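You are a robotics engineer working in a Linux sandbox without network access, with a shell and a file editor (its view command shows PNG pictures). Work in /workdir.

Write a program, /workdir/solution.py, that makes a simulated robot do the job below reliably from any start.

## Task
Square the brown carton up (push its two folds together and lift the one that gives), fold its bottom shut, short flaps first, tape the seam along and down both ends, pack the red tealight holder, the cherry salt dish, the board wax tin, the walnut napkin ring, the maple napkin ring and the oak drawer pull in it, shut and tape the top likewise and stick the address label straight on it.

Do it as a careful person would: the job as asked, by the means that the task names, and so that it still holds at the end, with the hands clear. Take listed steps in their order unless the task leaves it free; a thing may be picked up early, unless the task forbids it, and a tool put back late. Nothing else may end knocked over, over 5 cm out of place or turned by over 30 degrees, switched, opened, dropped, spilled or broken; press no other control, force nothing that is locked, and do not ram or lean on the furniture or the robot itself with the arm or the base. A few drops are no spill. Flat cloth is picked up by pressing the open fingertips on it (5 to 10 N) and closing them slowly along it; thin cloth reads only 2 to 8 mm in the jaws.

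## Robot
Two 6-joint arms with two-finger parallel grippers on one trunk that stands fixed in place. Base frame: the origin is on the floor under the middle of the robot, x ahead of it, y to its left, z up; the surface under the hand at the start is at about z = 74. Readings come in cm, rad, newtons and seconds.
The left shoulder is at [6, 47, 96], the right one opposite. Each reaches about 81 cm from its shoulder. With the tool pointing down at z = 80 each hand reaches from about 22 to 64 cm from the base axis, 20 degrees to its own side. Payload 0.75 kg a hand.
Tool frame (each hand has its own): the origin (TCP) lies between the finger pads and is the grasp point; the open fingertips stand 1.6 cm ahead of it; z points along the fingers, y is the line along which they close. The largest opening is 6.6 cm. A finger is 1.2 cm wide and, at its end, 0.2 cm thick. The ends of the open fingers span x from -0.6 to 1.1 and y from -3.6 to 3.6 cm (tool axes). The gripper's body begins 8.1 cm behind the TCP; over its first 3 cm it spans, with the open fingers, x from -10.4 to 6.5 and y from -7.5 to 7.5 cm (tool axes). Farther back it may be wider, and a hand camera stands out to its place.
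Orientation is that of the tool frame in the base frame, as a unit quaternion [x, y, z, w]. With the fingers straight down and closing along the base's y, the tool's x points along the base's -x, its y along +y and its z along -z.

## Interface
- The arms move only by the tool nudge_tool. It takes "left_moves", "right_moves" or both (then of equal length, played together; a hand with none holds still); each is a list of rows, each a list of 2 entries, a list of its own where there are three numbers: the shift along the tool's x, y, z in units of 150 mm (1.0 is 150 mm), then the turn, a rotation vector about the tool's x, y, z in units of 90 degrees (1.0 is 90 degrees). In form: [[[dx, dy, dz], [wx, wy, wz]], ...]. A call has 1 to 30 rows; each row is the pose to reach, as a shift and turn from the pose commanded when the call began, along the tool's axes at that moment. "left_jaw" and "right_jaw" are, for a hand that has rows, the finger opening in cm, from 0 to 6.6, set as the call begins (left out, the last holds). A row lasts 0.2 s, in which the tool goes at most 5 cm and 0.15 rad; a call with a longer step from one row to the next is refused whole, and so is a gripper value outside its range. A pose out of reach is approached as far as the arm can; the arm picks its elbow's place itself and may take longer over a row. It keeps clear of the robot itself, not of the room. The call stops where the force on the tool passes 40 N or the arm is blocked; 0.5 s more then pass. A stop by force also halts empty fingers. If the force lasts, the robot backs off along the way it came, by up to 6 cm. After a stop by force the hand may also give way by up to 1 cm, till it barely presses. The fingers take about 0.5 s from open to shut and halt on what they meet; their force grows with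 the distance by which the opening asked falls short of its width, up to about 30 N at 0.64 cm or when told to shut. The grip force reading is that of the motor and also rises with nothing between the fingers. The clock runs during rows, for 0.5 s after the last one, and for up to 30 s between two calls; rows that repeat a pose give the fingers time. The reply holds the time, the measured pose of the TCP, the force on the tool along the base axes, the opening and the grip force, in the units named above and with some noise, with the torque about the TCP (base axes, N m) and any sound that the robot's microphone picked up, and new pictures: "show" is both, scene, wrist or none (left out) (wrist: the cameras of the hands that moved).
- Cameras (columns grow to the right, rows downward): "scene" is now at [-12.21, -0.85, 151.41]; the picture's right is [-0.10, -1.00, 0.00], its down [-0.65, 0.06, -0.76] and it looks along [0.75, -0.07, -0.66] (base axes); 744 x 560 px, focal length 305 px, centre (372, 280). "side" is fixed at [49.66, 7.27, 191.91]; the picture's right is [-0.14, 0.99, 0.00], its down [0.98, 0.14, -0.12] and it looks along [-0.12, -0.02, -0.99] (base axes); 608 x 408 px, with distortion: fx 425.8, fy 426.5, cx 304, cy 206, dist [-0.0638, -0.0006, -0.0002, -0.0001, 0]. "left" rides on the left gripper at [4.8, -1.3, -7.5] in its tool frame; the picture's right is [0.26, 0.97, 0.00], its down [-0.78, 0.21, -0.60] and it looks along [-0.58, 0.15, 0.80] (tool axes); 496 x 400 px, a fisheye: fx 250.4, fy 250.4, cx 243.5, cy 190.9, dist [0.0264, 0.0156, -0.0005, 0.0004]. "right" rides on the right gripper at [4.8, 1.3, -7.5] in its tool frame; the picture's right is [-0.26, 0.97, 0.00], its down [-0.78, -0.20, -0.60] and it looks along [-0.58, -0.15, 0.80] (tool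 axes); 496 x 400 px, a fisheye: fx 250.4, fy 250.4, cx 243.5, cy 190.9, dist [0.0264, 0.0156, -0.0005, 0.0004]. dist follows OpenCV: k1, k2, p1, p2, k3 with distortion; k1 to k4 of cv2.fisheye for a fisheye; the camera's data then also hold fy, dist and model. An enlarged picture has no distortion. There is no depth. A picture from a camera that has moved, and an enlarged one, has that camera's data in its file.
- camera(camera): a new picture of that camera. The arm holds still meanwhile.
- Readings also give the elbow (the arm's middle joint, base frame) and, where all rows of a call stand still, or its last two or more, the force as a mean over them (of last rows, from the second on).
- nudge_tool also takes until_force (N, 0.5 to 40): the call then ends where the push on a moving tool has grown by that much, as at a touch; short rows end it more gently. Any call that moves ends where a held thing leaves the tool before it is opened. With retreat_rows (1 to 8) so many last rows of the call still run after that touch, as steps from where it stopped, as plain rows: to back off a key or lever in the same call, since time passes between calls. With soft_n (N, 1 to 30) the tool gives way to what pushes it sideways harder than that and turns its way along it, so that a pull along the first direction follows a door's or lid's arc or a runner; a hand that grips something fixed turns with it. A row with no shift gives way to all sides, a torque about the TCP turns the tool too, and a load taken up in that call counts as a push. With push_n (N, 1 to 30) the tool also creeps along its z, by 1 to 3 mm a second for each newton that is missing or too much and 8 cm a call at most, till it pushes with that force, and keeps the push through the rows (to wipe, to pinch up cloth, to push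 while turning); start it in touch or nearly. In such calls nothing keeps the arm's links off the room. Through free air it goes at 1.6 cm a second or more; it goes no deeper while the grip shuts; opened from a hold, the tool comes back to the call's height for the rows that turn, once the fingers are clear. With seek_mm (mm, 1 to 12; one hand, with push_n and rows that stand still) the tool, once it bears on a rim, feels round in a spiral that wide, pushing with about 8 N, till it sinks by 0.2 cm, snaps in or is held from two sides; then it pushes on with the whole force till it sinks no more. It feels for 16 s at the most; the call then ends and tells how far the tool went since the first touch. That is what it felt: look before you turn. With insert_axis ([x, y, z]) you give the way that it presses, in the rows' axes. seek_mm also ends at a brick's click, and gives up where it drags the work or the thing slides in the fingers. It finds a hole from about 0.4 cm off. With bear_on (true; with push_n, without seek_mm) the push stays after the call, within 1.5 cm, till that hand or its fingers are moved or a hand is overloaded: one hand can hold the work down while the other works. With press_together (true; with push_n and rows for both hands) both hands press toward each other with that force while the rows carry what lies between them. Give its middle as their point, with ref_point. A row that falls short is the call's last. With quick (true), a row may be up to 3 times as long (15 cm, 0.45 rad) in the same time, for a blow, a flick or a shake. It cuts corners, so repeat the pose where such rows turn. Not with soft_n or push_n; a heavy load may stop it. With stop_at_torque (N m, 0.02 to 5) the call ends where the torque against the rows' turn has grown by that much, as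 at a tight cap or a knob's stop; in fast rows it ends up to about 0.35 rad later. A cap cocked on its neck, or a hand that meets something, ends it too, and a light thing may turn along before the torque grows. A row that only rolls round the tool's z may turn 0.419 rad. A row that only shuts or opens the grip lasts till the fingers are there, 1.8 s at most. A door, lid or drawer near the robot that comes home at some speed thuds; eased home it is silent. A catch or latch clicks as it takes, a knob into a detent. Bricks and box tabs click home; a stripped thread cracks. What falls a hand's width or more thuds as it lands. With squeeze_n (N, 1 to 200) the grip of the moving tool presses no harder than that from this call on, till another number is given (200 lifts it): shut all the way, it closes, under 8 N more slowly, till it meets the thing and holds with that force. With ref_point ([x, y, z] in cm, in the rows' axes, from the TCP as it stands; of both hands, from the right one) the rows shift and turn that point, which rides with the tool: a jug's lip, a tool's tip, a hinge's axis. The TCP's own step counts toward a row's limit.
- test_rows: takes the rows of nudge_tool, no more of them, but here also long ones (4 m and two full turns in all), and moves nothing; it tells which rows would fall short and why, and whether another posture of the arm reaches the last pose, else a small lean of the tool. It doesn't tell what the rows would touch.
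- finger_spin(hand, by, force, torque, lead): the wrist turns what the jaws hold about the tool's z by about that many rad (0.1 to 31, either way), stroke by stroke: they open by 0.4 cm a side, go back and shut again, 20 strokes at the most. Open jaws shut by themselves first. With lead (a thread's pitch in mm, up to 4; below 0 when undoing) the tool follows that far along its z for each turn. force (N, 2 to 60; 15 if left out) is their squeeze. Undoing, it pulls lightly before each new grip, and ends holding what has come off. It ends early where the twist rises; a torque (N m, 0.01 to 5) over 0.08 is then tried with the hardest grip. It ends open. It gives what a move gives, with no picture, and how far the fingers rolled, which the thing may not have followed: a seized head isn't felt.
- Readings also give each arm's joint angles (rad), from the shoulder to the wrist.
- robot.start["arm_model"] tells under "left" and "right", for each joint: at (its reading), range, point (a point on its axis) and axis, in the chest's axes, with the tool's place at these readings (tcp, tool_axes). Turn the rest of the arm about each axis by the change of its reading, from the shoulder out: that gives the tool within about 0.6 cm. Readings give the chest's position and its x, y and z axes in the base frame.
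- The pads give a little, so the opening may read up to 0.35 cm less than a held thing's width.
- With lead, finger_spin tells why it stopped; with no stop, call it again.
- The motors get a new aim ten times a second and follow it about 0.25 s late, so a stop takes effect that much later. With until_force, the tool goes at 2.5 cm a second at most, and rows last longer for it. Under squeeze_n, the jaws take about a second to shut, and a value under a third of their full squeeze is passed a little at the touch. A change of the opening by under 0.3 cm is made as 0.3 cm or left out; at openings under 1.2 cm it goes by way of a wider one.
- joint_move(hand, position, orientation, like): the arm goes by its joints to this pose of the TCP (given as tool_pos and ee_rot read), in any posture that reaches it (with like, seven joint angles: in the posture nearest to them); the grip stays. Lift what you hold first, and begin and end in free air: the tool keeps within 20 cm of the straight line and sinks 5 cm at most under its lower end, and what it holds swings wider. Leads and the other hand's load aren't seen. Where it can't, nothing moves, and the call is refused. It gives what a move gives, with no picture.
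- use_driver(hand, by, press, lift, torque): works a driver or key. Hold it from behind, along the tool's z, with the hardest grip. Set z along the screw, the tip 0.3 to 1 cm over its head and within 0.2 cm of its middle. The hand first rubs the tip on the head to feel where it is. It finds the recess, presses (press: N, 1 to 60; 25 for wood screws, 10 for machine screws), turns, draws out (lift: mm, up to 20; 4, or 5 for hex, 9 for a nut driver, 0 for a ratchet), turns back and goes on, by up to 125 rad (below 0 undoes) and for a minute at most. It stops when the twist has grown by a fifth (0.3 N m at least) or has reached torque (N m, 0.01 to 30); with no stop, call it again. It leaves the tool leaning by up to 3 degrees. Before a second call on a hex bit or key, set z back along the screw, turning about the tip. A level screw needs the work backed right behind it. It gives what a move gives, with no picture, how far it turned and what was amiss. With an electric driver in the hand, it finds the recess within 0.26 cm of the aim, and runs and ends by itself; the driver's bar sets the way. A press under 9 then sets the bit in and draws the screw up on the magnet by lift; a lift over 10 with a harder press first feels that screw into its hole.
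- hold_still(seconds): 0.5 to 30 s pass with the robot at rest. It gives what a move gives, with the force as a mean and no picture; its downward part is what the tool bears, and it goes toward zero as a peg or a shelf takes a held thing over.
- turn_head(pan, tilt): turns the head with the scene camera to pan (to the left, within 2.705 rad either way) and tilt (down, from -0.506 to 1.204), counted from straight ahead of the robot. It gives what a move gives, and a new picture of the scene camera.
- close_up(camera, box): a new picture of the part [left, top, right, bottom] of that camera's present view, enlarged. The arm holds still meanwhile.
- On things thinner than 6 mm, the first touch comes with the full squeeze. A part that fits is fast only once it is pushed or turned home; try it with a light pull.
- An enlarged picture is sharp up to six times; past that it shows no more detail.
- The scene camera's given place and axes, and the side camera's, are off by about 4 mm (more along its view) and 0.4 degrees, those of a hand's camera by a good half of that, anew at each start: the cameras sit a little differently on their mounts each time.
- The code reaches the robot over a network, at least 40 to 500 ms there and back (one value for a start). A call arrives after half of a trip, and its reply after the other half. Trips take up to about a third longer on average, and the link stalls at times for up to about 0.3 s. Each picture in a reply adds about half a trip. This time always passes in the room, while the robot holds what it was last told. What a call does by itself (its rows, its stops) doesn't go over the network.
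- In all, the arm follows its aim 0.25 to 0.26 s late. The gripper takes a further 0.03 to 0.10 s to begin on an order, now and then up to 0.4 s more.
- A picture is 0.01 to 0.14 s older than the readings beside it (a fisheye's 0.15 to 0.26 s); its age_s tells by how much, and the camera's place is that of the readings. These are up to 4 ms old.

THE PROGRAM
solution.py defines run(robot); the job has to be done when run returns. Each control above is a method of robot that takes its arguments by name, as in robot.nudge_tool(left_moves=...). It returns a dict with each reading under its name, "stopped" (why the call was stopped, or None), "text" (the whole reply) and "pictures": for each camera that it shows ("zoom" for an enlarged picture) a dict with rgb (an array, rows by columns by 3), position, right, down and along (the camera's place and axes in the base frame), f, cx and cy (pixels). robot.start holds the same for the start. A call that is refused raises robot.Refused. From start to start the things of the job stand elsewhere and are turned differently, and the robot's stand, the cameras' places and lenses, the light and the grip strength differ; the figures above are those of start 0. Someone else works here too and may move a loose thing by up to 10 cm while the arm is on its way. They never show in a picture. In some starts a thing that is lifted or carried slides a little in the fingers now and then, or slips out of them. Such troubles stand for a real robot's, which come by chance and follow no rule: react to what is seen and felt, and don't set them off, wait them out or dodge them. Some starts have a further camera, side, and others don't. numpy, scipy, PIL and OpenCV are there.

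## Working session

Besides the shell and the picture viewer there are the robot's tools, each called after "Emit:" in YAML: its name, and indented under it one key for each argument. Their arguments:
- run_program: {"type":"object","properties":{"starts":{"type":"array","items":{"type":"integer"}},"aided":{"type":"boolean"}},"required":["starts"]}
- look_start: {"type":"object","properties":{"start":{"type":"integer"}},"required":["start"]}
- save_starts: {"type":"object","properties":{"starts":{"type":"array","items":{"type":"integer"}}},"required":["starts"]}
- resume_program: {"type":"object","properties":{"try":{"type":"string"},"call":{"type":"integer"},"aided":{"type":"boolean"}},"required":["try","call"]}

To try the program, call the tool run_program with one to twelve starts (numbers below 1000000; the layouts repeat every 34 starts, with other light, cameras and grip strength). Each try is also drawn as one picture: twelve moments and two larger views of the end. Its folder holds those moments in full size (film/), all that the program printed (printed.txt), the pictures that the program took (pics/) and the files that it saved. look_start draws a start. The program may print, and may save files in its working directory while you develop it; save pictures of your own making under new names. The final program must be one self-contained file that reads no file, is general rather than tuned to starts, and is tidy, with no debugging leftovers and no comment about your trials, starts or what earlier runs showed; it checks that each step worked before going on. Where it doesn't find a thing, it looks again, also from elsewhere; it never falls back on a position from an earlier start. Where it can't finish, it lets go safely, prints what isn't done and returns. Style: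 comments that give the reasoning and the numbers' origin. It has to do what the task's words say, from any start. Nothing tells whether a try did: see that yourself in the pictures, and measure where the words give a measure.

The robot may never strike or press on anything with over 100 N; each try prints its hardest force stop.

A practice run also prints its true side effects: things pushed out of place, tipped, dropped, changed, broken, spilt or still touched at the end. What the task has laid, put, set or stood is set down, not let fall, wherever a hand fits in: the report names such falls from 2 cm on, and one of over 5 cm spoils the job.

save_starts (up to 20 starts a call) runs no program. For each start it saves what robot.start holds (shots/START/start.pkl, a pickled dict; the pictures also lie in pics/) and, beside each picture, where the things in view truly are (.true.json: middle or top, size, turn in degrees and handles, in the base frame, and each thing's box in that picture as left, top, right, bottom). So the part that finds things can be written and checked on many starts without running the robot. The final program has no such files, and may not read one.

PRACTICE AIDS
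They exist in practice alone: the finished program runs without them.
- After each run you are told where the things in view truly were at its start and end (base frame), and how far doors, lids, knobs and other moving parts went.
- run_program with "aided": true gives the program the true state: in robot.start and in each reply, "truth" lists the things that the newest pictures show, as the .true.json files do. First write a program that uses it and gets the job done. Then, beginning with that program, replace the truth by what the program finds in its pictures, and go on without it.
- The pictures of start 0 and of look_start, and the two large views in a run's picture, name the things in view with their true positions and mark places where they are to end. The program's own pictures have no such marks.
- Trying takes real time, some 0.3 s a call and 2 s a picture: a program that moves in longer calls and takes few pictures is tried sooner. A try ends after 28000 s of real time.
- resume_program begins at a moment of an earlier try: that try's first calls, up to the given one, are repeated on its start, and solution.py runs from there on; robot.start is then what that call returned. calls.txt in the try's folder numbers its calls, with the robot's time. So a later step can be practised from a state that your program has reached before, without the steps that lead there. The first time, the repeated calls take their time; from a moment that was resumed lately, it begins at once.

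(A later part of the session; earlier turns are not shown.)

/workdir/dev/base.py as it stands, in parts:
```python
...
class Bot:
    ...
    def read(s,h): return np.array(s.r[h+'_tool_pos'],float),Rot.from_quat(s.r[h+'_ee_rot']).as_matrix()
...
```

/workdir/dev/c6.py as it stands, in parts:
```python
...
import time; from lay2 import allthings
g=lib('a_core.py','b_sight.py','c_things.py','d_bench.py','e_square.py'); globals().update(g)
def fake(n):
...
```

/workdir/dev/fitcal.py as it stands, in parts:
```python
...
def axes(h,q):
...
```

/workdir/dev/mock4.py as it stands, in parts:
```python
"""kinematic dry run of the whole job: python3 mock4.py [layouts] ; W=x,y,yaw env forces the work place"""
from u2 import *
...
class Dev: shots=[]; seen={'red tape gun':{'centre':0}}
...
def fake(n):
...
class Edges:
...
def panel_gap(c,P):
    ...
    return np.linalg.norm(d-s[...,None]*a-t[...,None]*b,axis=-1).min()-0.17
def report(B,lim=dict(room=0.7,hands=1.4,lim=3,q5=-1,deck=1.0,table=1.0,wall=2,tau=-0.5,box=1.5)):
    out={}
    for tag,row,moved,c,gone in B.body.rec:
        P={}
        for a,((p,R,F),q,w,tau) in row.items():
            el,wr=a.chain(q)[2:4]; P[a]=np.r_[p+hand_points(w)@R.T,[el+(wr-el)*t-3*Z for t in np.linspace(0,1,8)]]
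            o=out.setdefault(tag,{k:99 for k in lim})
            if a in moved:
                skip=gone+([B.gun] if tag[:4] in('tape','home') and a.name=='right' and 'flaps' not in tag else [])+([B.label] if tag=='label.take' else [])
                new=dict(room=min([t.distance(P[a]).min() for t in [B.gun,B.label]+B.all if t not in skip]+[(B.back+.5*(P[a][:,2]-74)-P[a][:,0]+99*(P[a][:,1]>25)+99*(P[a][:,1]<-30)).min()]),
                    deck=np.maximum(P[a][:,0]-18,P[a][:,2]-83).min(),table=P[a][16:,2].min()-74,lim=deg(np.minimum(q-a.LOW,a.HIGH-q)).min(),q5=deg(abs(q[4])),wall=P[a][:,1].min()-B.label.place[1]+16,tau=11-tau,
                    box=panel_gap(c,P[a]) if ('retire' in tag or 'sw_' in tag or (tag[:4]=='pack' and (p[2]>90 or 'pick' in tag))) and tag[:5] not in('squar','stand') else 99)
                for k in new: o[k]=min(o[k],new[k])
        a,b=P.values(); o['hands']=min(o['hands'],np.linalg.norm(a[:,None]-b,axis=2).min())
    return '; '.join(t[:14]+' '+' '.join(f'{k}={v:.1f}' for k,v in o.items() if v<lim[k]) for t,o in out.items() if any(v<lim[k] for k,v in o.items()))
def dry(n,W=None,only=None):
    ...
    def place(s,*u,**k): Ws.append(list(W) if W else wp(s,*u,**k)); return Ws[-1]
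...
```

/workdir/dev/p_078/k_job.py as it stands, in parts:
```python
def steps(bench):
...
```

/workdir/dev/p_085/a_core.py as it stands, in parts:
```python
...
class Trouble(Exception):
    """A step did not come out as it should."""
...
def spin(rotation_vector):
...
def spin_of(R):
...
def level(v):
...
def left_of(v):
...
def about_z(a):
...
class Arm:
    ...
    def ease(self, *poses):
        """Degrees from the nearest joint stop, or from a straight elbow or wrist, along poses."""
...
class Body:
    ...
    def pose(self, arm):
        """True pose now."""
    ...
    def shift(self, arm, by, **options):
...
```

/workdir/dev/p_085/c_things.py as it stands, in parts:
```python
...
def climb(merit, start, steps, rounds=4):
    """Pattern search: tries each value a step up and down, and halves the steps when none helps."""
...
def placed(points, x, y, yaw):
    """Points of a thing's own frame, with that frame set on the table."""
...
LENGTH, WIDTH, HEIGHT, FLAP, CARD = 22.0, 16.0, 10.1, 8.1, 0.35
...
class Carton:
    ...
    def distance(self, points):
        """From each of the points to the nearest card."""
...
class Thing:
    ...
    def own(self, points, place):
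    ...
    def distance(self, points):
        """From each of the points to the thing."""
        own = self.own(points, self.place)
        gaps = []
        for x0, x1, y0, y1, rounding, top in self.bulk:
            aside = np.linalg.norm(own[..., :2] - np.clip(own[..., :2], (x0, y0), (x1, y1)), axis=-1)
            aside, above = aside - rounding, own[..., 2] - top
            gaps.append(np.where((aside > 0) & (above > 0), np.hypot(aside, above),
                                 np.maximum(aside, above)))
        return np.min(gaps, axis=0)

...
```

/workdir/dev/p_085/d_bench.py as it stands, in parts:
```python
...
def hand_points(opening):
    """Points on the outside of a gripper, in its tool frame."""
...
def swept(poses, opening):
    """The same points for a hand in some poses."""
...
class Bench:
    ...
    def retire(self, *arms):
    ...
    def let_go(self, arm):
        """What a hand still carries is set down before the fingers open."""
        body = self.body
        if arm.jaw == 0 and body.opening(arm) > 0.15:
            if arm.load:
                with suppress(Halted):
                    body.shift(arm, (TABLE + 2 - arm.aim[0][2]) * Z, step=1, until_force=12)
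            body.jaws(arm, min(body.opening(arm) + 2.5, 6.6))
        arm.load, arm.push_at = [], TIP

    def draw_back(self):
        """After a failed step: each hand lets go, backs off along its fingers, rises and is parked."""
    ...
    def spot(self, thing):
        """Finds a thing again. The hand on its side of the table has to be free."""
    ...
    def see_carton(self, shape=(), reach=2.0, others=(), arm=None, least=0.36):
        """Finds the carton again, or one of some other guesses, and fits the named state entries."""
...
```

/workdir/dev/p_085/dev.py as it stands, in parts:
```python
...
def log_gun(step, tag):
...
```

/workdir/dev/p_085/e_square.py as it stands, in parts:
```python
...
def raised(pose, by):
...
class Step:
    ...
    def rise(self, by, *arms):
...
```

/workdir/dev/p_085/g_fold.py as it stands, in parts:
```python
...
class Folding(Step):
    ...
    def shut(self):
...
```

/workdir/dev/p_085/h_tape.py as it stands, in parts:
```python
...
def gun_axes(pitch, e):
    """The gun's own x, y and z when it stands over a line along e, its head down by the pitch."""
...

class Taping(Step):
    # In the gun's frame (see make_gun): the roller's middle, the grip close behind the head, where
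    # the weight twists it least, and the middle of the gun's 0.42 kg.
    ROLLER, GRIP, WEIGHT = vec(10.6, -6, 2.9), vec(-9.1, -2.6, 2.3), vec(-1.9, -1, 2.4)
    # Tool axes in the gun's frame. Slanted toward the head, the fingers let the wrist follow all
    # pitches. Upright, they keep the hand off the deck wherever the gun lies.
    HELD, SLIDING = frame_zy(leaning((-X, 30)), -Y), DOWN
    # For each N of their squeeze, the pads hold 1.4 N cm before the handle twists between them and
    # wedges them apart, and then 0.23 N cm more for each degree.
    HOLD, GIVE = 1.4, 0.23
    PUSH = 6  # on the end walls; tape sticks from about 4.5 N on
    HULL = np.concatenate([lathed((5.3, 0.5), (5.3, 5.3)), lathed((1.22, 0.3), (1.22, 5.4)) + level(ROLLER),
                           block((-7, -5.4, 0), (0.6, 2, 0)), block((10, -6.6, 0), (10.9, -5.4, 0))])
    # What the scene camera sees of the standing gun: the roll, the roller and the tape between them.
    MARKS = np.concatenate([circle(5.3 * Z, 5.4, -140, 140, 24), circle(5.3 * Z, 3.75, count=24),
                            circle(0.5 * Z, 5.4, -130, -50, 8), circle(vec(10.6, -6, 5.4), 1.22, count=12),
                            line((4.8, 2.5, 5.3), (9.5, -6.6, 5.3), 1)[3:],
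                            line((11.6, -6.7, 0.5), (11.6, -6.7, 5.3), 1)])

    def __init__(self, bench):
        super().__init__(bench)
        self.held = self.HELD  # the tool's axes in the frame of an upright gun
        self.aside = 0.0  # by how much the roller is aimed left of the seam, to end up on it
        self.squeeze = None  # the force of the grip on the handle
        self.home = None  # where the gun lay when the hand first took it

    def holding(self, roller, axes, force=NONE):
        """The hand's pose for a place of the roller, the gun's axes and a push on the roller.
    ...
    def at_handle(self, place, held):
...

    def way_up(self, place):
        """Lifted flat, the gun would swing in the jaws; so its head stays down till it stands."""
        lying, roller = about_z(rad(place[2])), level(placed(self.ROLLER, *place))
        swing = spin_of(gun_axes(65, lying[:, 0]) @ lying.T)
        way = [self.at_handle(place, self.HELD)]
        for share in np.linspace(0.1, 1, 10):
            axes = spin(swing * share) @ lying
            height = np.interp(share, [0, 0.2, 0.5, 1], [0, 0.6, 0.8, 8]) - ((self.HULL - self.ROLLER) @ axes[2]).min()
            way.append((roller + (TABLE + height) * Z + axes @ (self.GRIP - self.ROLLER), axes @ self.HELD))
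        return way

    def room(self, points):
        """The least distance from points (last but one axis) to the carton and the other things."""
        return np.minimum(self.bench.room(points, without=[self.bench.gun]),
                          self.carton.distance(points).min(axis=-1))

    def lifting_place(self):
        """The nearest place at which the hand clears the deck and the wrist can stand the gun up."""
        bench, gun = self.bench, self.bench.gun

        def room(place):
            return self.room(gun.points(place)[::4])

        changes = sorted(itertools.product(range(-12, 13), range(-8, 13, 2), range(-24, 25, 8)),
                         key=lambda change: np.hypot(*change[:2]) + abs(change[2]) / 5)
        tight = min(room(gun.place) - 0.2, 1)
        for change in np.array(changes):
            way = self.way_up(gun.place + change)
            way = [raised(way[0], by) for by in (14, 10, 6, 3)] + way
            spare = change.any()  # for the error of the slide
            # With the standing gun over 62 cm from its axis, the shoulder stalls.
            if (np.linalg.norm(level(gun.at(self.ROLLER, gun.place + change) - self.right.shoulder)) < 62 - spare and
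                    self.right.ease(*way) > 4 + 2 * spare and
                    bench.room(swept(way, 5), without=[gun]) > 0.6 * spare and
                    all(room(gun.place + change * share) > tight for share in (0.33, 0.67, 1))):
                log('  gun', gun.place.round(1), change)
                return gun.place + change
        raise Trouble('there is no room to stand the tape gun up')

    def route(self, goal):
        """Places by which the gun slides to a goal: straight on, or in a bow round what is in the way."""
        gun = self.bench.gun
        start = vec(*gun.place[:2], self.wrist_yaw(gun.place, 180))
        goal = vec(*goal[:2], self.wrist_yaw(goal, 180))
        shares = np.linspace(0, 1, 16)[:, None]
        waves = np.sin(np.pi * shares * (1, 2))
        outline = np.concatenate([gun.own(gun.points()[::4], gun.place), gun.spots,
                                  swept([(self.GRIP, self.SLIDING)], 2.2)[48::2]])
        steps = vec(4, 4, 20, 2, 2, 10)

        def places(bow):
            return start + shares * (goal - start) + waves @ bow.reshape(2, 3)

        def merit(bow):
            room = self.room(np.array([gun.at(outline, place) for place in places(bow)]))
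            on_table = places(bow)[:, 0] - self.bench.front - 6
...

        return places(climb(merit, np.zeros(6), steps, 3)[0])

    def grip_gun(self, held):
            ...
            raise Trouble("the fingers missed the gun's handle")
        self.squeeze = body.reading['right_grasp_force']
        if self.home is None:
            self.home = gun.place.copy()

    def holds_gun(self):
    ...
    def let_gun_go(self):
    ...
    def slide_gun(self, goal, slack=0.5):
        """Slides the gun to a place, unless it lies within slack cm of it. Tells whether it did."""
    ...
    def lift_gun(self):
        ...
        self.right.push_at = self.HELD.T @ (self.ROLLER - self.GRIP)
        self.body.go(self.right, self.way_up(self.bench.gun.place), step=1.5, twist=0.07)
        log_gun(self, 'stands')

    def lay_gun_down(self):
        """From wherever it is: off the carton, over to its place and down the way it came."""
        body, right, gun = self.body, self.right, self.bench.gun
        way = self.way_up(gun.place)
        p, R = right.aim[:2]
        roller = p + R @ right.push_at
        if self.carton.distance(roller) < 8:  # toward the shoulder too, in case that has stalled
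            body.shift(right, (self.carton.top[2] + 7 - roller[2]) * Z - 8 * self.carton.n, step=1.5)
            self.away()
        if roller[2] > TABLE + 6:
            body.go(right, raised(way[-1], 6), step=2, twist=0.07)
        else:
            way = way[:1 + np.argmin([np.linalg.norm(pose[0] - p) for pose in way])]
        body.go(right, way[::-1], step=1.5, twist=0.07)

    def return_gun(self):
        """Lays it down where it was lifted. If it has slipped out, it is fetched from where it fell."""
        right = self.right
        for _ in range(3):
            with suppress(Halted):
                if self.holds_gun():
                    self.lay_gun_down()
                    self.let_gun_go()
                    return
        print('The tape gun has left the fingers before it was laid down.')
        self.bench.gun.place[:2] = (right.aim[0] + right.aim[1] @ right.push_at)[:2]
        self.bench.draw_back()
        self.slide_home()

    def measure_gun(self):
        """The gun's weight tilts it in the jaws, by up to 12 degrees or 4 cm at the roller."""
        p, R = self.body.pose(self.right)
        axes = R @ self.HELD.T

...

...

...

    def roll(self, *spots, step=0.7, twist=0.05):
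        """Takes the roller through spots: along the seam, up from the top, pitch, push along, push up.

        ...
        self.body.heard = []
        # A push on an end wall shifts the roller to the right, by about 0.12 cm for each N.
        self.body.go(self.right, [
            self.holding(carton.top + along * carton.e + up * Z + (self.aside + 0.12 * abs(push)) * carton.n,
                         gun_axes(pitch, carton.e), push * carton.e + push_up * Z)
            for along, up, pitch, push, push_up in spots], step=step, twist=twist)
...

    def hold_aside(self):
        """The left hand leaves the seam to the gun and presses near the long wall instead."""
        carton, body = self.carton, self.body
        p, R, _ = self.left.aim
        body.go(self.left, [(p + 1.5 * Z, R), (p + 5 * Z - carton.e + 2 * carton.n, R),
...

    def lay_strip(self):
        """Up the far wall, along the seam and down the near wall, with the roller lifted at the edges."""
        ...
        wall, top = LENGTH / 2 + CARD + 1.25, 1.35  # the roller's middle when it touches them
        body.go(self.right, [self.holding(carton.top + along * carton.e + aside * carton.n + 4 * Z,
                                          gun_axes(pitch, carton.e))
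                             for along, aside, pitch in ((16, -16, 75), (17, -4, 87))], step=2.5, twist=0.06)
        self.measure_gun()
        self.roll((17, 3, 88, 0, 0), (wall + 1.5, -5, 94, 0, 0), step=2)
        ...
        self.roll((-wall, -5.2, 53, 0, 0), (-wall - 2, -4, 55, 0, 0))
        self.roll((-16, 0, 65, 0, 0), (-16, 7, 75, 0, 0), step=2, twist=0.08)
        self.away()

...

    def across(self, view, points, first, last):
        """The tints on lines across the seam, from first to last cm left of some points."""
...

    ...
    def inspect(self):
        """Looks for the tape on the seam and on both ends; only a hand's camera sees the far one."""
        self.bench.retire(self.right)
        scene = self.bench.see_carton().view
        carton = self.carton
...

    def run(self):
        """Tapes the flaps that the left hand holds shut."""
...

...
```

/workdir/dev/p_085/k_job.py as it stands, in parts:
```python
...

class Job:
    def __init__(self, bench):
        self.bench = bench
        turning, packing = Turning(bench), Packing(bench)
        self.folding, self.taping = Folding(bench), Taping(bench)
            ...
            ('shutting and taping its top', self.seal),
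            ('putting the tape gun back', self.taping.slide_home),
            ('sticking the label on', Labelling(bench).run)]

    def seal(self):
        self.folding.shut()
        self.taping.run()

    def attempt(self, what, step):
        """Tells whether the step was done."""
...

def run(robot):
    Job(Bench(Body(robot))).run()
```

```bash
cd /workdir/dev/p; python3 - <<'E'
import re
s=open('h_tape.py').read()
def rep(a,b,cnt=1):
    global s
    assert s.count(a)>=1,a
    s=s.replace(a,b)
rep('''class Taping(Step):
''','''def tipped_gun(share, yaw):
    """Its axes on the way from lying on its plate (0) to standing at a pitch of 65 (1)."""
    lying = about_z(rad(yaw))
    return spin(share * spin_of(gun_axes(65, lying[:, 0]) @ lying.T)) @ lying


class Taping(Step):
''')
rep('''    PUSH = 6  # on the end walls; tape sticks from about 4.5 N on
''','''    PUSH = 6  # on the end walls; tape sticks from about 4.5 N on
    # The heavy gun is carried low, and tipped only so far that it would fall back on its plate.
    CARRIED = 0.7
''')
a=s.index('    def way_up(self, place):'); b=s.index('    def room(self, points):')
s=s[:a]+'''    def over_table(self, roller, axes, clearance):
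        """The hand's pose for a gun whose roller is over a point, and which clears the table."""
        height = TABLE + clearance - ((self.HULL - self.ROLLER) @ axes[2]).min()
        return level(roller) + height * Z + axes @ (self.GRIP - self.ROLLER), axes @ self.HELD

    def way_up(self, place):
        """Lifted flat, the gun would swing in the jaws; so its head stays down while it is tipped up."""
        return [self.at_handle(place, self.HELD)] + [
            self.over_table(placed(self.ROLLER, *place), tipped_gun(share, place[2]),
                            np.interp(share, [0, 0.2, 0.5, self.CARRIED], [0, 0.6, 0.8, 3]))
            for share in np.linspace(0.1, self.CARRIED, 7)]

    def beside_carton(self):
        """Where the gun leaves the table: near the shoulder, which lifts more from there."""
        carton = self.carton
        return self.over_table(carton.centre + 19 * carton.e - 17 * carton.n,
                               tipped_gun(self.CARRIED, carton.yaw + 20), 3)

    def near_seam(self, along, aside, up, pitch):
        carton = self.carton
        return self.holding(carton.top + along * carton.e + aside * carton.n + up * Z, gun_axes(pitch, carton.e))

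'''+s[b:]
rep('''        self.squeeze = body.reading['right_grasp_force']
''','''        self.squeeze = np.clip(body.reading['right_grasp_force'], 23, 30)  # where HOLD and GIVE apply
''')
rep('''        self.body.go(self.right, self.way_up(self.bench.gun.place), step=1.5, twist=0.07)
        log_gun(self, 'stands')
''','''        self.body.go(self.right, self.way_up(self.bench.gun.place), step=1.5, twist=0.07)
        log_gun(self, 'stands')
        self.body.go(self.right, self.beside_carton(), step=2, twist=0.07)
        log_gun(self, 'beside')
''')
a=s.index('    def lay_gun_down(self):'); b=s.index('    def measure_gun(self):')
s=s[:a]+'''    def lay_gun_down(self):
        """From wherever it is: off the carton, over to its place and down the way it came."""
        body, right, carton = self.body, self.right, self.carton
        way = self.way_up(self.bench.gun.place)
        p, R = right.aim[:2]
        roller = p + R @ right.push_at
        if (roller - carton.top) @ carton.n > -12:  # it rises toward the shoulder, in case that has stalled
            body.shift(right, (carton.top[2] + 6 - roller[2]) * Z - 4 * carton.n, step=1.5)
            body.go(right, [self.near_seam(4, -17, 5, 65), self.beside_carton()], step=2, twist=0.07)
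            log_gun(self, 'beside')
        else:
            way = way[:1 + np.argmin([np.linalg.norm(pose[0] - p) for pose in way])]
        body.go(right, way[::-1], step=1.5, twist=0.07)

    def return_gun(self):
        """Lays it down where it was lifted. If it has slipped out, it is fetched from where it fell."""
        right = self.right
        for _ in range(3):
            with suppress(Halted):
                if self.holds_gun():
                    self.lay_gun_down()
                    self.let_gun_go()
                    return
        print('The tape gun has left the fingers before it was laid down.')
        log('RETRY gun slipped', Dev.n)
        self.bench.gun.place[:2] = (right.aim[0] + right.aim[1] @ right.push_at)[:2]
        self.astray = True
        self.bench.draw_back()
        with suppress(Trouble):  # it is tried again when the gun is needed
            self.slide_home()

'''+s[b:]
rep('''        self.home = None  # where the gun lay when the hand first took it
''','''        self.home = None  # where the gun lay when the hand first took it
        self.astray = False  # whether it lies where it has fallen
''')
rep('''        # A push on an end wall shifts the roller to the right, by about 0.12 cm for each N.
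        self.body.go(self.right, [
            self.holding(carton.top + along * carton.e + up * Z + (self.aside + 0.12 * abs(push)) * carton.n,
''','''        # A push on the near wall shifts the roller to the right, the more so in a weak grip.
        drift = np.interp(self.squeeze, (23, 30), (0.25, 0.12))
        self.body.go(self.right, [
            self.holding(carton.top + along * carton.e + up * Z + (self.aside - drift * min(push, 0)) * carton.n,
''')
rep('''        body.go(self.right, [self.holding(carton.top + along * carton.e + aside * carton.n + 4 * Z,
                                          gun_axes(pitch, carton.e))
                             for along, aside, pitch in ((16, -16, 75), (17, -4, 87))], step=2.5, twist=0.06)
''','''        body.go(self.right, [self.near_seam(17, -16, 1, 70), self.near_seam(17, -4, 4, 87)], step=2.5, twist=0.06)
''')
rep('''        carton, body = self.carton, self.body
        wall, top = LENGTH''','''        body = self.body
        wall, top = LENGTH''')
a=s.index("        self.roll((-16, 0, 65, 0, 0), (-16, 7, 75, 0, 0)"); b=s.index('    def across(self')
s=s[:a]+'''        self.roll((-16, 0, 65, 0, 0), (-16, 6, 72, 0, 0), step=2, twist=0.08)

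'''+s[b:]
rep('''        self.bench.retire(self.right)
        scene = self.bench.see_carton().view''','''        scene = self.bench.see_carton().view''')
a=s.index('    def run(self):')
s=s[:a]+'''    def make_ready(self):
        if self.astray:
            self.slide_home()
        self.bench.spot(self.bench.gun)
        self.slide_gun(self.lifting_place())

    def run(self):
        """Tapes the flaps that the left hand holds shut."""
        self.grip_gun(self.HELD)
        try:
            self.lift_gun()
            self.lay_strip()
        finally:
            self.return_gun()
        self.rise(3, self.left)
        self.bench.draw_back()
        self.inspect()

    def slide_home(self):
        if self.home is None:
            return
        for _ in range(3):
            self.bench.spot(self.bench.gun)
            if not self.slide_gun(self.home, 2):
                self.astray = False
                return
            self.bench.retire(self.right)
        raise Trouble("the tape gun isn't back at its place")
'''
rep('''        return places(climb(merit, np.zeros(6), steps, 3)[0])
''','''        across = left_of(goal - start) / max(np.linalg.norm((goal - start)[:2]), 1)
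        bows = [climb(merit, np.r_[by * across, NONE], steps, 3) for by in (0, -12, 12)]
        return places(max(bows, key=lambda pair: pair[1])[0])
''')
open('h_tape.py','w').write(s)

s=open('c_things.py').read()
rep('''            aside = np.linalg.norm(own[..., :2] - np.clip(own[..., :2], (x0, y0), (x1, y1)), axis=-1)
            aside, above = aside - rounding, own[..., 2] - top
''','''            beyond = np.maximum((x0, y0) - own[..., :2], own[..., :2] - (x1, y1))
            aside = np.linalg.norm(np.maximum(beyond, 0), axis=-1) + np.minimum(beyond.max(axis=-1), 0)
            aside, above = aside - rounding, own[..., 2] - top
''')
rep('"""From each of the points to the thing."""','"""From each of the points to the thing; below 0 inside it."""')
open('c_things.py','w').write(s)

s=open('k_job.py').read()
rep('''    def seal(self):
        self.folding.shut()''','''    def seal(self):
        self.taping.make_ready()
        self.folding.shut()''')
a=s.index('    def run(self):'); b=s.index('def run(robot):')
s=s[:a]+'''    def tidy_up(self):
        for step in (self.bench.draw_back, self.taping.slide_home, self.bench.draw_back):
            with suppress(Trouble):
                step()

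    def run(self):
        undone = []
        for index, (what, step) in enumerate(self.steps):
            if not self.attempt(what, step):
                self.tidy_up()
                undone.append(what)
                if what != self.PUT_BACK:  # all other steps build on one another
                    undone += [later for later, _ in self.steps[index + 1:]]
                    break
        print(f'Not done: {"; ".join(undone)}.' if undone else 'The carton is packed, taped and labelled.')


'''+s[b:]
rep("('putting the tape gun back', self","(self.PUT_BACK, self")
rep('''class Job:
''','''class Job:
    PUT_BACK = 'putting the tape gun back'

''')
open('k_job.py','w').write(s)
E
grep -n "\.distance(" *.py | grep -v carton; cd ..; python3 - <<'E'
s=open('mock4.py').read()
s=s.replace("tau=-0.5,box=1.5)","tau=-0.5,box=1.5,gun=1.5,gbox=1.5)")
s=s.replace("                for k in new: o[k]","""                if tau or (tag[:4]=='tape' and a.name=='right' and tag[6:] in('lift_gun','lay_gun_down','lay_strip')):
                    G=p+(np.r_[Taping.HULL,B.gun.solid,(B.gun.solid[:4]+B.gun.solid[4:])/2]-Taping.GRIP)@(R@Taping.HELD.T).T
                    if tag[:4]=='tape':
                        new['gun']=min(B.label.distance(G).min(),np.maximum(G[:,0]-18,G[:,2]-83).min(),(B.back+.5*(G[:,2]-74)-G[:,0]+99*(G[:,1]<-30)).min())
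                        if tag[6:] in('lift_gun','lay_gun_down'): new['gbox']=min(panel_gap(c,G),panel_gap(c,P[a]))
                for k in new: o[k]""")
open('mock4.py','w').write(s)
E
OMP_NUM_THREADS=1 python3 mock4.py 2>&1 | cut -c1-260
```

```text
d_bench.py:164:            return self.board.distance(placed(NONE, *ware.place)) <= 0
d_bench.py:224:        gaps = [thing.distance(points) for thing in things if thing not in without]
0 [36, -2, -34, 38, 1, -22, 36, 0, -30] gun[[0, 0, 0]] lab[-15.0, 30.0] 
1 [36, -2, -34, 38, 1, -22, 36, 0, -30] gun[[0, 0, 0]] lab[-15.0, 30.0] 
2 [36, -2, -34, 38, 1, -22, 36, 0, -30] gun[[0, 0, 0]] lab[-15.0, 40.0] 
3 [36, -2, -34, 38, 1, -22, 36, 0, -30] gun[[6, 0, -8]] lab[-15.0, 30.0] over.quarter_t room=0.4
4 [36, -2, -34, 38, 1, -22, 36, 0, -30] gun[[0, 0, 0]] lab[-15.0, 30.0] tape1.lift_gun gun=0.1; tape1.lay_gun_ wall=1.5 gun=0.1; tape2.lift_gun gun=0.1; tape2.lay_gun_ gun=0.1
5 [36, -2, -34, 38, 1, -22, 36, 0, -30] gun[[0, 0, 0]] lab[-15.0, 30.0] 
6 [36, -2, -34, 38, 1, -22, 36, 0, -30] gun[[0, 0, 0]] lab[-15.0, 30.0] tape1.lift_gun gun=0.4; tape1.lay_gun_ gun=0.4; tape2.lift_gun gun=0.4; tape2.lay_gun_ gun=0.4
7 [36, -2, -34, 38, 1, -22, 36, 0, -30] gun[[0, 0, 0]] lab[-15.0, 30.0] 
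8 [36, -2, -34, 38, 1, -22, 36, 0, -30] gun[[0, 0, 0]] lab[-15.0, 30.0] tape1.lift_gun gbox=0.9; tape1.lay_gun_ gbox=0.9
9 [36, -2, -34, 38, 1, -22, 36, 0, -30] gun[[0, 0, 0]] lab[-20.0, 30.0] tape1.lift_gun gun=1.3; tape1.lay_gun_ gun=1.3; tape2.lift_gun gun=1.3; tape2.lay_gun_ gun=1.3
10 [36, -2, -34, 38, 1, -22, 36, 0, -30] gun[[0, 0, 0]] lab[-15.0, 30.0] 
11 [36, -2, -34, 38, 1, -22, 36, 0, -30] gun[[0, 0, 0]] lab[-25.0, 30.0] 
12 [36, -2, -34, 38, 1, -22, 36, 0, -30] gun[[0, 2, -16]] lab[-20.0, 30.0] tape1.lift_gun gun=-0.6; tape1.lay_gun_ gun=-0.6; pack.pick box=1.4; tape2.lift_gun gun=-0.6; tape2.lay_gun_ gun=-0.6
13 [36, -2, -34, 38, 1, -22, 36, 0, -30] gun[[0, 0, 0]] lab[-20.0, 30.0] 
14 [36, -2, -34, 38, 1, -22, 36, 0, -30] gun[[2, 0, 0]] lab[-15.0, 30.0] tape1.lift_gun gbox=0.8; tape1.lay_gun_ wall=1.4 gbox=0.8; over.quarter_t room=0.4
15 [36, -2, -34, 40, -3, -26, 36, 0, -30] gun[[0, 0, -24]] lab[-15.0, 30.0] pack.pick box=1.0
16 [36, -2, -34, 38, 1, -22, 36, 0, -30] gun[[6, 2, 0]] lab[-15.0, 35.0] over.quarter_t room=0.4
17 [36, -2, -34, 38, 2, -22, 36, 0, -30] gun[[0, 0, 0]] lab[-15.0, 30.0] tape1.lift_gun gbox=0.2; tape1.lay_gun_ gbox=0.2
18 [36, -2, -34, 38, 0, -22, 36, 0, -30] gun[[2, 0, -8]] lab[-15.0, 30.0] 
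19 [36, -2, -34, 38, 1, -22, 36, 0, -30] gun[[0, 0, -8]] lab[-30.0, 30.0] 
20 [36, -2, -34, 38, 0, -22, 36, 0, -30] gun[[1, 0, -16]] lab[-15.0, 30.0] 
21 [36, -2, -34, 36, 0, -16, 36, 0, -30] gun[[1, 0, -16]] lab[-25.0, 35.0] pack.pick box=1.2
22 [40, -2, -36, 40, 1, -24, 40, 0, -32] gun[[-2, 0, 0]] lab[-25.0, 30.0] 
23 [36, -2, -34, 38, 1, -22, 36, 0, -30] gun[[0, 0, -16]] lab[-15.0, 30.0] 
24 [36, -2, -34, 38, 1, -22, 36, 0, -30] gun[[7, 0, 0]] lab[-35.0, 30.0] tape1.lift_gun gbox=0.7; tape1.lay_gun_ gbox=0.7; over.quarter_t room=0.4; label.take deck=0.7
25 [36, -2, -34, 38, 1, -22, 36, 0, -30] gun[[2, 4, 0]] lab[-30.0, 30.0] 
26 [40, -1, -36, 40, 1, -26, 40, 0, -32] gun[[0, 0, 0]] lab[-25.0, 30.0] pack.put lim=1.5
27 [36, -2, -34, 38, 1, -22, 36, 0, -30] gun[[0, 0, 0]] lab[-15.0, 30.0] tape1.lift_gun gun=0.1; tape1.lay_gun_ wall=1.5 gun=0.1; tape2.lift_gun gun=0.1; tape2.lay_gun_ gun=0.1
28 [36, -2, -34, 38, 1, -22, 36, 0, -30] gun[[0, 0, -8]] lab[-25.0, 30.0] pack.pick box=1.4
29 [36, -2, -34, 36, -1, -16, 36, 0, -30] gun[[1, 0, -8]] lab[-15.0, 30.0] tape1.lift_gun gun=-0.2; tape1.lay_gun_ gun=-0.2; pack.pick box=0.4; pack.pack box=1.2; tape2.lift_gun gun=-0.2; tape2.lay_stri gun=1.4; tape2.lay_gun_ gun=-0.2
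30 [36, -2, -34, 38, 1, -22, 36, 0, -30] gun[[-3, 0, 0]] lab[-15.0, 30.0] 
31 [36, -2, -34, 38, 1, -22, 36, 0, -30] gun[[0, 0, 0]] lab[-15.0, 30.0] pack.pick box=1.4
32 [36, -2, -34, 38, 1, -22, 36, 0, -30] gun[[4, 0, 0]] lab[-15.0, 30.0] over.quarter_t room=0.4
33 [36, -2, -34, 38, 1, -22, 36, 0, -30] gun[[0, 0, 0]] lab[-15.0, 30.0] 
```

```bash
cd /workdir/dev; cat > /tmp/g1.py <<'E'
import mock4; from mock4 import *
_rep=mock4.report
def rep(B):
    a=B.body.right
    for i,(tag,row,moved,c,gone) in enumerate(r for r in B.body.rec if r[0]=='tape1.lift_gun'):
        (p,R,F),q,w,tau=row[a]; G=p+(np.r_[Taping.HULL,B.gun.solid,(B.gun.solid[:4]+B.gun.solid[4:])/2]-Taping.GRIP)@(R@Taping.HELD.T).T
        v=[B.label.distance(G).min(),np.maximum(G[:,0]-18,G[:,2]-83).min(),panel_gap(c,G),panel_gap(c,p+hand_points(w)@R.T)]
        if min(v)<1.5 and i%2==0: print('  ',i,p.round(),np.round(v,1))
    return ''
mock4.report=rep
for n in (4,12,17,29,8,24):
    B=fake(n); print(n,B.gun.place.round(),B.label.place.round()); dry(n)
E
export PYTHONPATH=.:$PYTHONPATH; OMP_NUM_THREADS=1 python3 /tmp/g1.py
```

```text
4 [ 46. -26.  -0.] [ 49. -41. 360.]
   2 [ 38. -28.  78.] [1.4 9.8 7.1 6.2]
   4 [ 38. -27.  80.] [ 1.2 10.2  6.8  5.7]
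   6 [ 39. -26.  82.] [ 1.  10.8  6.3  5.6]
   8 [ 39. -25.  83.] [ 0.7 11.6  5.8  5.4]
   10 [ 40. -25.  85.] [ 0.6 12.7  5.9  5.3]
   12 [ 41. -25.  87.] [ 0.5 13.8  6.4  6.6]
   14 [ 42. -25.  88.] [ 0.3 15.2  7.4  8.2]
   16 [ 43. -25.  90.] [ 0.2 16.7  7.9  9.1]
   18 [ 44. -25.  92.] [ 0.1 18.2  8.9 10. ]
   20 [ 46. -26.  94.] [ 0.1 19.9 10.8 11.1]
   22 [ 44. -25.  95.] [ 0.8 19.2 10.3 10.2]
12 [ 51. -41.  -0.] [ 54. -56.   0.]
   0 [ 42. -39.  76.] [ 1.  14.1 21.  15. ]
   2 [ 42. -38.  78.] [ 0.7 14.8 20.  14.3]
   4 [ 43. -37.  80.] [ 0.5 15.6 18.4 14. ]
   6 [ 44. -37.  82.] [ 0.3 16.6 17.1 14.1]
   8 [ 45. -36.  83.] [ 0.  17.7 16.2 14.9]
   10 [ 45. -36.  85.] [-0.1 18.8 15.7 14.5]
   12 [ 46. -36.  87.] [-0.2 20.1 15.5 14.5]
   14 [ 47. -37.  88.] [-0.4 21.5 16.  15.5]
   16 [ 48. -37.  90.] [-0.5 22.9 17.1 17.5]
   18 [ 49. -38.  92.] [-0.5 24.3 19.  20.2]
   20 [ 50. -39.  94.] [-0.6 25.6 21.3 22.7]
   22 [ 50. -38.  95.] [ 1.  24.9 20.9 22.7]
17 [ 46. -22. 350.] [ 43. -43. 342.]
   2 [ 37. -22.  78.] [8.8 8.9 2.6 1.2]
   4 [ 37. -21.  80.] [8.6 9.6 1.8 0.5]
   6 [ 38. -20.  82.] [ 8.5 10.4  1.3  0.3]
   8 [ 39. -20.  83.] [ 8.2 11.4  1.8  0.2]
29 [ 47. -42. 349.] [ 54. -59. 352.]
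   0 [ 38. -41.  76.] [ 1.4 10.8 22.4 17.4]
   2 [ 39. -40.  78.] [ 1.1 11.6 21.6 16.5]
   4 [ 40. -39.  80.] [ 0.8 12.4 20.9 16. ]
   6 [ 40. -39.  82.] [ 0.7 13.4 19.5 15.9]
   8 [ 41. -38.  83.] [ 0.4 14.6 18.6 16.4]
   10 [ 42. -38.  85.] [ 0.2 15.8 17.9 17. ]
   12 [ 43. -38.  87.] [ 0.1 17.1 17.6 16.8]
   14 [ 44. -39.  88.] [-0.1 18.4 17.9 17.6]
   16 [ 45. -39.  90.] [-0.2 19.7 18.8 19.3]
   18 [ 46. -40.  92.] [-0.2 21.  20.5 21.7]
   20 [ 47. -41.  94.] [-0.2 22.3 22.8 24.4]
   22 [ 46. -40.  95.] [ 1.4 21.8 22.3 24.3]
8 [ 52. -23.   2.] [ 60. -43. 350.]
   8 [ 44. -22.  83.] [ 6.5 16.6  5.3  0.9]
24 [ 39. -22. 353.] [ 41. -44.  11.]
   4 [ 37. -21.  80.] [8.5 9.8 2.2 1. ]
   6 [ 38. -21.  82.] [ 8.4 10.5  1.6  0.7]
   8 [ 39. -20.  83.] [ 8.3 11.5  2.   0.8]
```

```bash
cd /workdir/dev/p; python3 - <<'E'
s=open('h_tape.py').read()
a=s.index("            way = [raised(way[0], by) for by in (14, 10, 6, 3)] + way"); b=s.index("                log('  gun', gun.place")
s=s[:a]+'''            head = np.concatenate([p + (self.HULL - self.GRIP) @ self.HELD @ R.T for p, R in way[3:]])
            way = [raised(way[0], by) for by in (14, 10, 6, 3)] + way
            spare = change.any()  # for the error of the slide
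            # With the standing gun over 62 cm from its axis, the shoulder stalls.
            if (np.linalg.norm(level(gun.at(self.ROLLER, gun.place + change) - self.right.shoulder)) < 62 - spare and
                    self.right.ease(*way) > 4 + 2 * spare and
                    self.room(np.r_[swept(way, 5), head]) > 0.4 + 0.4 * spare and
                    all(room(gun.place + change * share) > tight for share in (0.33, 0.67, 1))):
'''+s[b:]
open('h_tape.py','w').write(s)
E
cd ..; time OMP_NUM_THREADS=1 python3 mock4.py 2>&1 | sed 's/\[[0-9, -]*\] gun/gun/' | cut -c1-200
```

```text
0 gun[[0, 0, 0]] lab[-15.0, 30.0] 
1 gun[[0, 0, 0]] lab[-15.0, 30.0] 
2 gun[[0, 0, 0]] lab[-15.0, 40.0] 
3 gun[[6, 0, -8]] lab[-15.0, 30.0] over.quarter_t room=0.4
4 gun[[0, 2, 0]] lab[-15.0, 30.0] tape1.lay_gun_ wall=1.5
5 gun[[0, 0, 0]] lab[-15.0, 30.0] 
6 gun[[0, 0, 0]] lab[-15.0, 30.0] tape1.lift_gun gun=0.4; tape1.lay_gun_ gun=0.4; tape2.lift_gun gun=0.4; tape2.lay_gun_ gun=0.4
7 gun[[0, 0, 0]] lab[-15.0, 30.0] 
8 gun[[0, 0, 0]] lab[-15.0, 30.0] tape1.lift_gun gbox=0.9; tape1.lay_gun_ gbox=0.9
9 gun[[0, 0, 0]] lab[-20.0, 30.0] tape1.lift_gun gun=1.3; tape1.lay_gun_ gun=1.3; tape2.lift_gun gun=1.3; tape2.lay_gun_ gun=1.3
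10 gun[[0, 0, 0]] lab[-15.0, 30.0] 
11 gun[[1, 0, 0]] lab[-25.0, 30.0] 
12 gun[[0, 4, -16]] lab[-20.0, 30.0] tape1.lift_gun gun=1.4; tape1.lay_gun_ gun=1.4; pack.pick box=1.4; tape2.lift_gun gun=1.4; tape2.lay_gun_ gun=1.4
13 gun[[0, 0, 0]] lab[-20.0, 30.0] 
14 gun[[2, -2, 0]] lab[-15.0, 30.0] tape1.lay_gun_ wall=1.4; over.quarter_t room=0.4
15 gun[[0, 0, -24]] lab[-15.0, 30.0] pack.pick box=1.0
16 gun[[7, 2, 0]] lab[-15.0, 35.0] over.quarter_t room=0.4
17 gun[[0, -2, 0]] lab[-15.0, 30.0] 
18 gun[[2, 0, -8]] lab[-15.0, 30.0] 
19 gun[[0, 0, -8]] lab[-30.0, 30.0] 
20 gun[[1, 0, -16]] lab[-15.0, 30.0] 
21 gun[[1, 0, -16]] lab[-25.0, 35.0] pack.pick box=1.2
22 gun[[-2, 0, 0]] lab[-25.0, 30.0] 
23 gun[[0, 0, -16]] lab[-15.0, 30.0] 
24 gun[[7, -2, 0]] lab[-35.0, 30.0] over.quarter_t room=0.4; label.take deck=0.7
25 gun[[2, 4, 0]] lab[-30.0, 30.0] 
26 gun[[0, 0, 0]] lab[-25.0, 30.0] pack.put lim=1.5
27 gun[[0, 2, 0]] lab[-15.0, 30.0] tape1.lay_gun_ wall=1.5
28 gun[[0, 0, -8]] lab[-25.0, 30.0] pack.pick box=1.4
29 gun[[0, 2, -8]] lab[-15.0, 30.0] pack.pick box=0.4; pack.pack box=1.2; tape2.lay_stri gun=1.4
30 gun[[-3, 0, 0]] lab[-15.0, 30.0] 
31 gun[[0, 0, 0]] lab[-15.0, 30.0] pack.pick box=1.4
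32 gun[[4, 0, 0]] lab[-15.0, 30.0] over.quarter_t room=0.4
33 gun[[0, 0, 0]] lab[-15.0, 30.0] 
real	2m5.583s
user	4m8.053s
sys	0m1.220s
```

```bash
cd /workdir; cd dev/p; cat x2.py mk; ./mk [a-w]_*.py dev.py x2.py; python3 -m py_compile /workdir/solution.py && echo ok
```

```text
def run(robot): drive(robot)
#!/bin/bash
cd /workdir/dev/p; cat "$@" > /workdir/solution.py; date
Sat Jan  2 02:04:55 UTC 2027
ok
```

Emit:
run_program:
  starts: [3,15,16,18,20,23,26,28,29,31,32,33]
  aided: true

```text
start 3: the program ran to its end; ended at 1009 s after 440 calls; force stops 0; side effects: none; picture: runs/087_start3/film.png
truly, at the start (base frame, cm): brown carton middle [33.4, 4.9, 74.2], turned -77.0 degrees; red tealight holder middle [37.6, 45.4, 76.9], turned -5.0 degrees; brown carton inside top [29.0, 3.9, 82.3], turned -77.0 degrees; cherry salt dish middle [44.7, 27.3, 76.7], turned -5.0 degrees; board wax tin middle [46.4, 44.6, 76.3], turned -5.0 degrees; walnut napkin ring middle [36.0, 28.1, 76.7], turned -5.0 degrees; maple napkin ring middle [45.5, 36.0, 76.7], turned -5.0 degrees; oak drawer pull middle [36.8, 36.8, 76.9], turned -5.0 degrees; address label middle [45.7, -47.4, 81.5], turned -115.0 degrees; order board middle [41.2, 36.4, 74.6], turned -5.0 degrees; brown carton front bottom flap middle [24.5, 2.8, 74.2], turned to 0.0 degrees (shut 90.0, open 0.0); brown carton left bottom flap middle [24.2, 5.8, 74.8], turned to 0.0 degrees (shut 90.0, open 0.0); brown carton left wall middle [32.7, 7.8, 74.8], turned to 2.0 degrees (shut 90.0, open 0.0); brown carton back bottom flap middle [28.1, -12.8, 75.1], turned to 0.0 degrees (shut 90.0, open 0.0); brown carton back wall middle [37.0, -10.7, 75.1], turned to 178.0 degrees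 (shut 90.0, open 0.0); brown carton left top flap middle [41.2, 9.8, 74.8], turned to 0.0 degrees (shut 90.0, open 0.0)
truly, at the end (base frame, cm): brown carton middle [32.1, -7.9, 79.2], turned 152.0 degrees; red tealight holder middle [38.4, 3.7, 76.0], turned -36.0 degrees; brown carton inside top [35.9, -0.7, 74.8], turned 152.0 degrees; cherry salt dish middle [35.0, -4.4, 76.0], turned -5.0 degrees; board wax tin middle [31.2, 5.5, 75.9], turned 7.0 degrees; walnut napkin ring middle [45.3, -1.9, 76.2], turned 26.0 degrees; maple napkin ring middle [41.9, -8.0, 76.2], turned 4.0 degrees; oak drawer pull middle [26.5, 0.5, 76.5], turned -3.0 degrees; address label middle [33.9, -4.3, 84.5], turned 62.0 degrees; red tape gun middle [35.4, -30.0, 76.9], turned 5.0 degrees; order board middle [41.1, 36.4, 74.6], turned -5.0 degrees; label feeder middle [48.7, -48.8, 77.7], turned -115.0 degrees
truly, parts that move: brown carton front bottom flap turns from 90 (shut) to 0 (open) degrees: 0 at the start, -4.6 to 90.5 on the way, 90 at the end; brown carton left bottom flap turns from 90 (shut) to 0 (open) degrees: 0 at the start, 0 to 148.6 on the way, 89.7 at the end; brown carton left wall turns from 90 (shut) to 0 (open) degrees: 2 at the start, 2 to 135 on the way, 90.4 at the end; brown carton back bottom flap turns from 90 (shut) to 0 (open) degrees: 0 at the start, -7 to 90.5 on the way, 90 at the end; brown carton back wall turns from 90 (shut) to 0 (open) degrees: 178 at the start, 45 to 178 on the way, 89.6 at the end; brown carton left top flap turns from 90 (shut) to 0 (open) degrees: 0 at the start, 0 to 140.5 on the way, 89.9 at the end; brown carton front top flap turns from 90 (shut) to 0 (open) degrees: 0 at the start, -86.8 to 90.3 on the way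, 90.2 at the end; brown carton back top flap turns from 90 (shut) to 0 (open) degrees: 0 at the start, -86.6 to 90.3 on the way, 90.2 at the end
The carton is packed, taped and labelled.

start 15: the program ran to its end; ended at 1183 s after 489 calls; force stops 0; side effects: none; picture: runs/087_start15/film.png
truly, at the start (base frame, cm): brown carton middle [40.7, -3.5, 74.2], turned -71.0 degrees; red tealight holder middle [40.6, 21.8, 76.9], turned 92.0 degrees; brown carton inside top [36.5, -5.0, 82.3], turned -71.0 degrees; cherry salt dish middle [57.6, 31.2, 76.7], turned 92.0 degrees; board wax tin middle [40.2, 30.5, 76.3], turned 92.0 degrees; walnut napkin ring middle [58.0, 22.5, 76.7], turned 92.0 degrees; maple napkin ring middle [48.9, 30.9, 76.7], turned 92.0 degrees; oak drawer pull middle [49.3, 22.1, 76.9], turned 92.0 degrees; address label middle [50.1, -60.8, 81.5], turned -73.0 degrees; brown carton left bottom flap middle [31.4, -3.6, 74.8], turned to 0.0 degrees (shut 90.0, open 0.0); brown carton front bottom flap middle [32.1, -6.5, 74.2], turned to 0.0 degrees (shut 90.0, open 0.0); order board middle [49.1, 26.5, 74.6], turned 92.0 degrees; brown carton left wall middle [39.7, -0.7, 74.8], turned to 2.0 degrees (shut 90.0, open 0.0); brown carton back bottom flap middle [37.3, -21.6, 75.1], turned to 0.0 degrees (shut 90.0, open 0.0); brown carton left top flap middle [48.0, 2.2, 74.8], turned to 0.0 degrees (shut 90.0, open 0.0); brown carton front top flap middle [49.3, -0.5, 74.2], turned to 0.0 degrees (shut 90.0, open 0.0)
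truly, at the end (base frame, cm): brown carton middle [33.0, -6.7, 79.2], turned 151.0 degrees; red tealight holder middle [38.2, 5.2, 76.3], turned 158.0 degrees; brown carton inside top [37.0, 0.4, 74.8], turned 151.0 degrees; cherry salt dish middle [36.4, -3.0, 76.0], turned 89.0 degrees; board wax tin middle [32.6, 6.6, 75.9], turned 93.0 degrees; walnut napkin ring middle [46.2, -0.9, 76.2], turned 73.0 degrees; maple napkin ring middle [43.0, -6.7, 76.2], turned 108.0 degrees; oak drawer pull middle [27.6, 1.8, 76.5], turned 41.0 degrees; address label middle [34.9, -3.7, 84.5], turned 62.0 degrees; red tape gun middle [41.9, -39.3, 76.9], turned 2.0 degrees; order board middle [49.1, 26.5, 74.6], turned 92.0 degrees; label feeder middle [53.2, -59.8, 77.7], turned -73.0 degrees
truly, parts that move: brown carton left bottom flap turns from 90 (shut) to 0 (open) degrees: 0 at the start, 0 to 151.4 on the way, 89.7 at the end; brown carton front bottom flap turns from 90 (shut) to 0 (open) degrees: 0 at the start, -2.8 to 90.4 on the way, 90 at the end; brown carton left wall turns from 90 (shut) to 0 (open) degrees: 2 at the start, 2 to 135 on the way, 89.6 at the end; brown carton back bottom flap turns from 90 (shut) to 0 (open) degrees: 0 at the start, -5 to 90.4 on the way, 90 at the end; brown carton left top flap turns from 90 (shut) to 0 (open) degrees: 0 at the start, 0 to 141 on the way, 90 at the end; brown carton front top flap turns from 90 (shut) to 0 (open) degrees: 0 at the start, -87.9 to 90.3 on the way, 90.2 at the end; brown carton back wall turns from 90 (shut) to 0 (open) degrees: 178 at the start, 45 to 178 on the way, 90.4 at the end; brown carton back top flap turns from 90 (shut) to 0 (open) degrees: 0 at the start, -87.2 to 90.3 on the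 way, 90.2 at the end
Trouble with shutting and taping its bottom: tape is missing on the seam and the near end.
The carton is packed, taped and labelled.

start 16: the program ran to its end; ended at 939 s after 415 calls; force stops 0; side effects: none; picture: runs/087_start16/film.png
truly, at the start (base frame, cm): brown carton middle [39.7, 9.1, 74.2], turned -97.0 degrees; red tealight holder middle [64.2, 29.6, 76.9], turned -167.0 degrees; brown carton inside top [35.3, 9.7, 82.3], turned -97.0 degrees; cherry salt dish middle [51.7, 44.6, 76.7], turned -167.0 degrees; board wax tin middle [55.7, 27.7, 76.3], turned -167.0 degrees; walnut napkin ring middle [60.3, 46.6, 76.7], turned -167.0 degrees; maple napkin ring middle [53.7, 36.1, 76.7], turned -167.0 degrees; oak drawer pull middle [62.3, 38.1, 76.9], turned -167.0 degrees; address label middle [45.1, -48.3, 81.5], turned -125.0 degrees; brown carton back bottom flap middle [28.7, -5.6, 75.1], turned to 0.0 degrees (shut 90.0, open 0.0); brown carton front bottom flap middle [30.7, 10.2, 74.2], turned to 0.0 degrees (shut 90.0, open 0.0); brown carton back wall middle [37.8, -6.8, 75.1], turned to 178.0 degrees (shut 90.0, open 0.0); brown carton left bottom flap middle [31.4, 13.2, 74.8], turned to 0.0 degrees (shut 90.0, open 0.0); brown carton left wall middle [40.1, 12.1, 74.8], turned to 2.0 degrees (shut 90.0, open 0.0); brown carton back top flap middle [46.8, -7.9, 75.1], turned to 0.0 degrees (shut 90.0, open 0.0); brown carton front top flap middle [48.8, 8.0, 74.2], turned to 0.0 degrees (shut 90.0, open 0.0)
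truly, at the end (base frame, cm): brown carton middle [32.7, -8.1, 79.2], turned 151.0 degrees; red tealight holder middle [37.7, 2.5, 76.2], turned 148.0 degrees; brown carton inside top [36.7, -1.0, 74.8], turned 151.0 degrees; cherry salt dish middle [35.8, -5.3, 76.0], turned -164.0 degrees; board wax tin middle [32.3, 5.4, 75.9], turned -117.0 degrees; walnut napkin ring middle [46.1, -2.3, 76.2], turned -166.0 degrees; maple napkin ring middle [42.8, -8.1, 76.2], turned -164.0 degrees; oak drawer pull middle [27.3, 0.5, 76.5], turned -93.0 degrees; address label middle [34.4, -4.2, 84.6], turned 60.0 degrees; label feeder middle [47.9, -50.2, 77.7], turned -125.0 degrees; red tape gun middle [42.0, -30.9, 76.9], turned 0.0 degrees; order board middle [58.0, 37.1, 74.6], turned -167.0 degrees
truly, parts that move: brown carton back bottom flap turns from 90 (shut) to 0 (open) degrees: 0 at the start, -5 to 90.5 on the way, 90 at the end; brown carton front bottom flap turns from 90 (shut) to 0 (open) degrees: 0 at the start, -3.1 to 90.4 on the way, 90 at the end; brown carton back wall turns from 90 (shut) to 0 (open) degrees: 178 at the start, 45 to 178 on the way, 89.7 at the end; brown carton left bottom flap turns from 90 (shut) to 0 (open) degrees: 0 at the start, 0 to 151.3 on the way, 89.7 at the end; brown carton left wall turns from 90 (shut) to 0 (open) degrees: 2 at the start, 2 to 135 on the way, 90.3 at the end; brown carton back top flap turns from 90 (shut) to 0 (open) degrees: 0 at the start, -86.6 to 90.3 on the way, 90.2 at the end; brown carton front top flap turns from 90 (shut) to 0 (open) degrees: 0 at the start, -86.6 to 90.3 on the way, 90.2 at the end; brown carton left top flap turns from 90 (shut) to 0 (open) degrees: 0 at the start,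 0 to 141.3 on the way, 89.9 at the end
The carton is packed, taped and labelled.

start 18: the program ran to its end; ended at 905 s after 424 calls; force stops 0; side effects: none; picture: runs/087_start18/film.png
truly, at the start (base frame, cm): brown carton middle [42.0, 1.0, 74.2], turned -90.0 degrees; red tealight holder middle [64.2, 33.6, 76.9], turned -91.0 degrees; brown carton inside top [37.5, 1.0, 82.3], turned -90.0 degrees; cherry salt dish middle [46.6, 25.0, 76.7], turned -91.0 degrees; board wax tin middle [64.0, 24.8, 76.3], turned -91.0 degrees; walnut napkin ring middle [46.8, 33.8, 76.7], turned -91.0 degrees; maple napkin ring middle [55.3, 24.9, 76.7], turned -91.0 degrees; oak drawer pull middle [55.5, 33.7, 76.9], turned -91.0 degrees; address label middle [49.7, -51.0, 81.5], turned -90.0 degrees; brown carton left bottom flap middle [33.3, 4.0, 74.8], turned to 0.0 degrees (shut 90.0, open 0.0); brown carton front bottom flap middle [32.9, 1.0, 74.2], turned to 0.0 degrees (shut 90.0, open 0.0); order board middle [55.4, 29.3, 74.6], turned -91.0 degrees; brown carton back bottom flap middle [32.9, -15.0, 75.1], turned to 0.0 degrees (shut 90.0, open 0.0); brown carton left wall middle [42.0, 4.0, 74.8], turned to 2.0 degrees (shut 90.0, open 0.0); brown carton back wall middle [42.0, -15.0, 75.1], turned to 178.0 degrees (shut 90.0, open 0.0); brown carton left top flap middle [50.7, 4.0, 74.8], turned to 0.0 degrees (shut 90.0, open 0.0)
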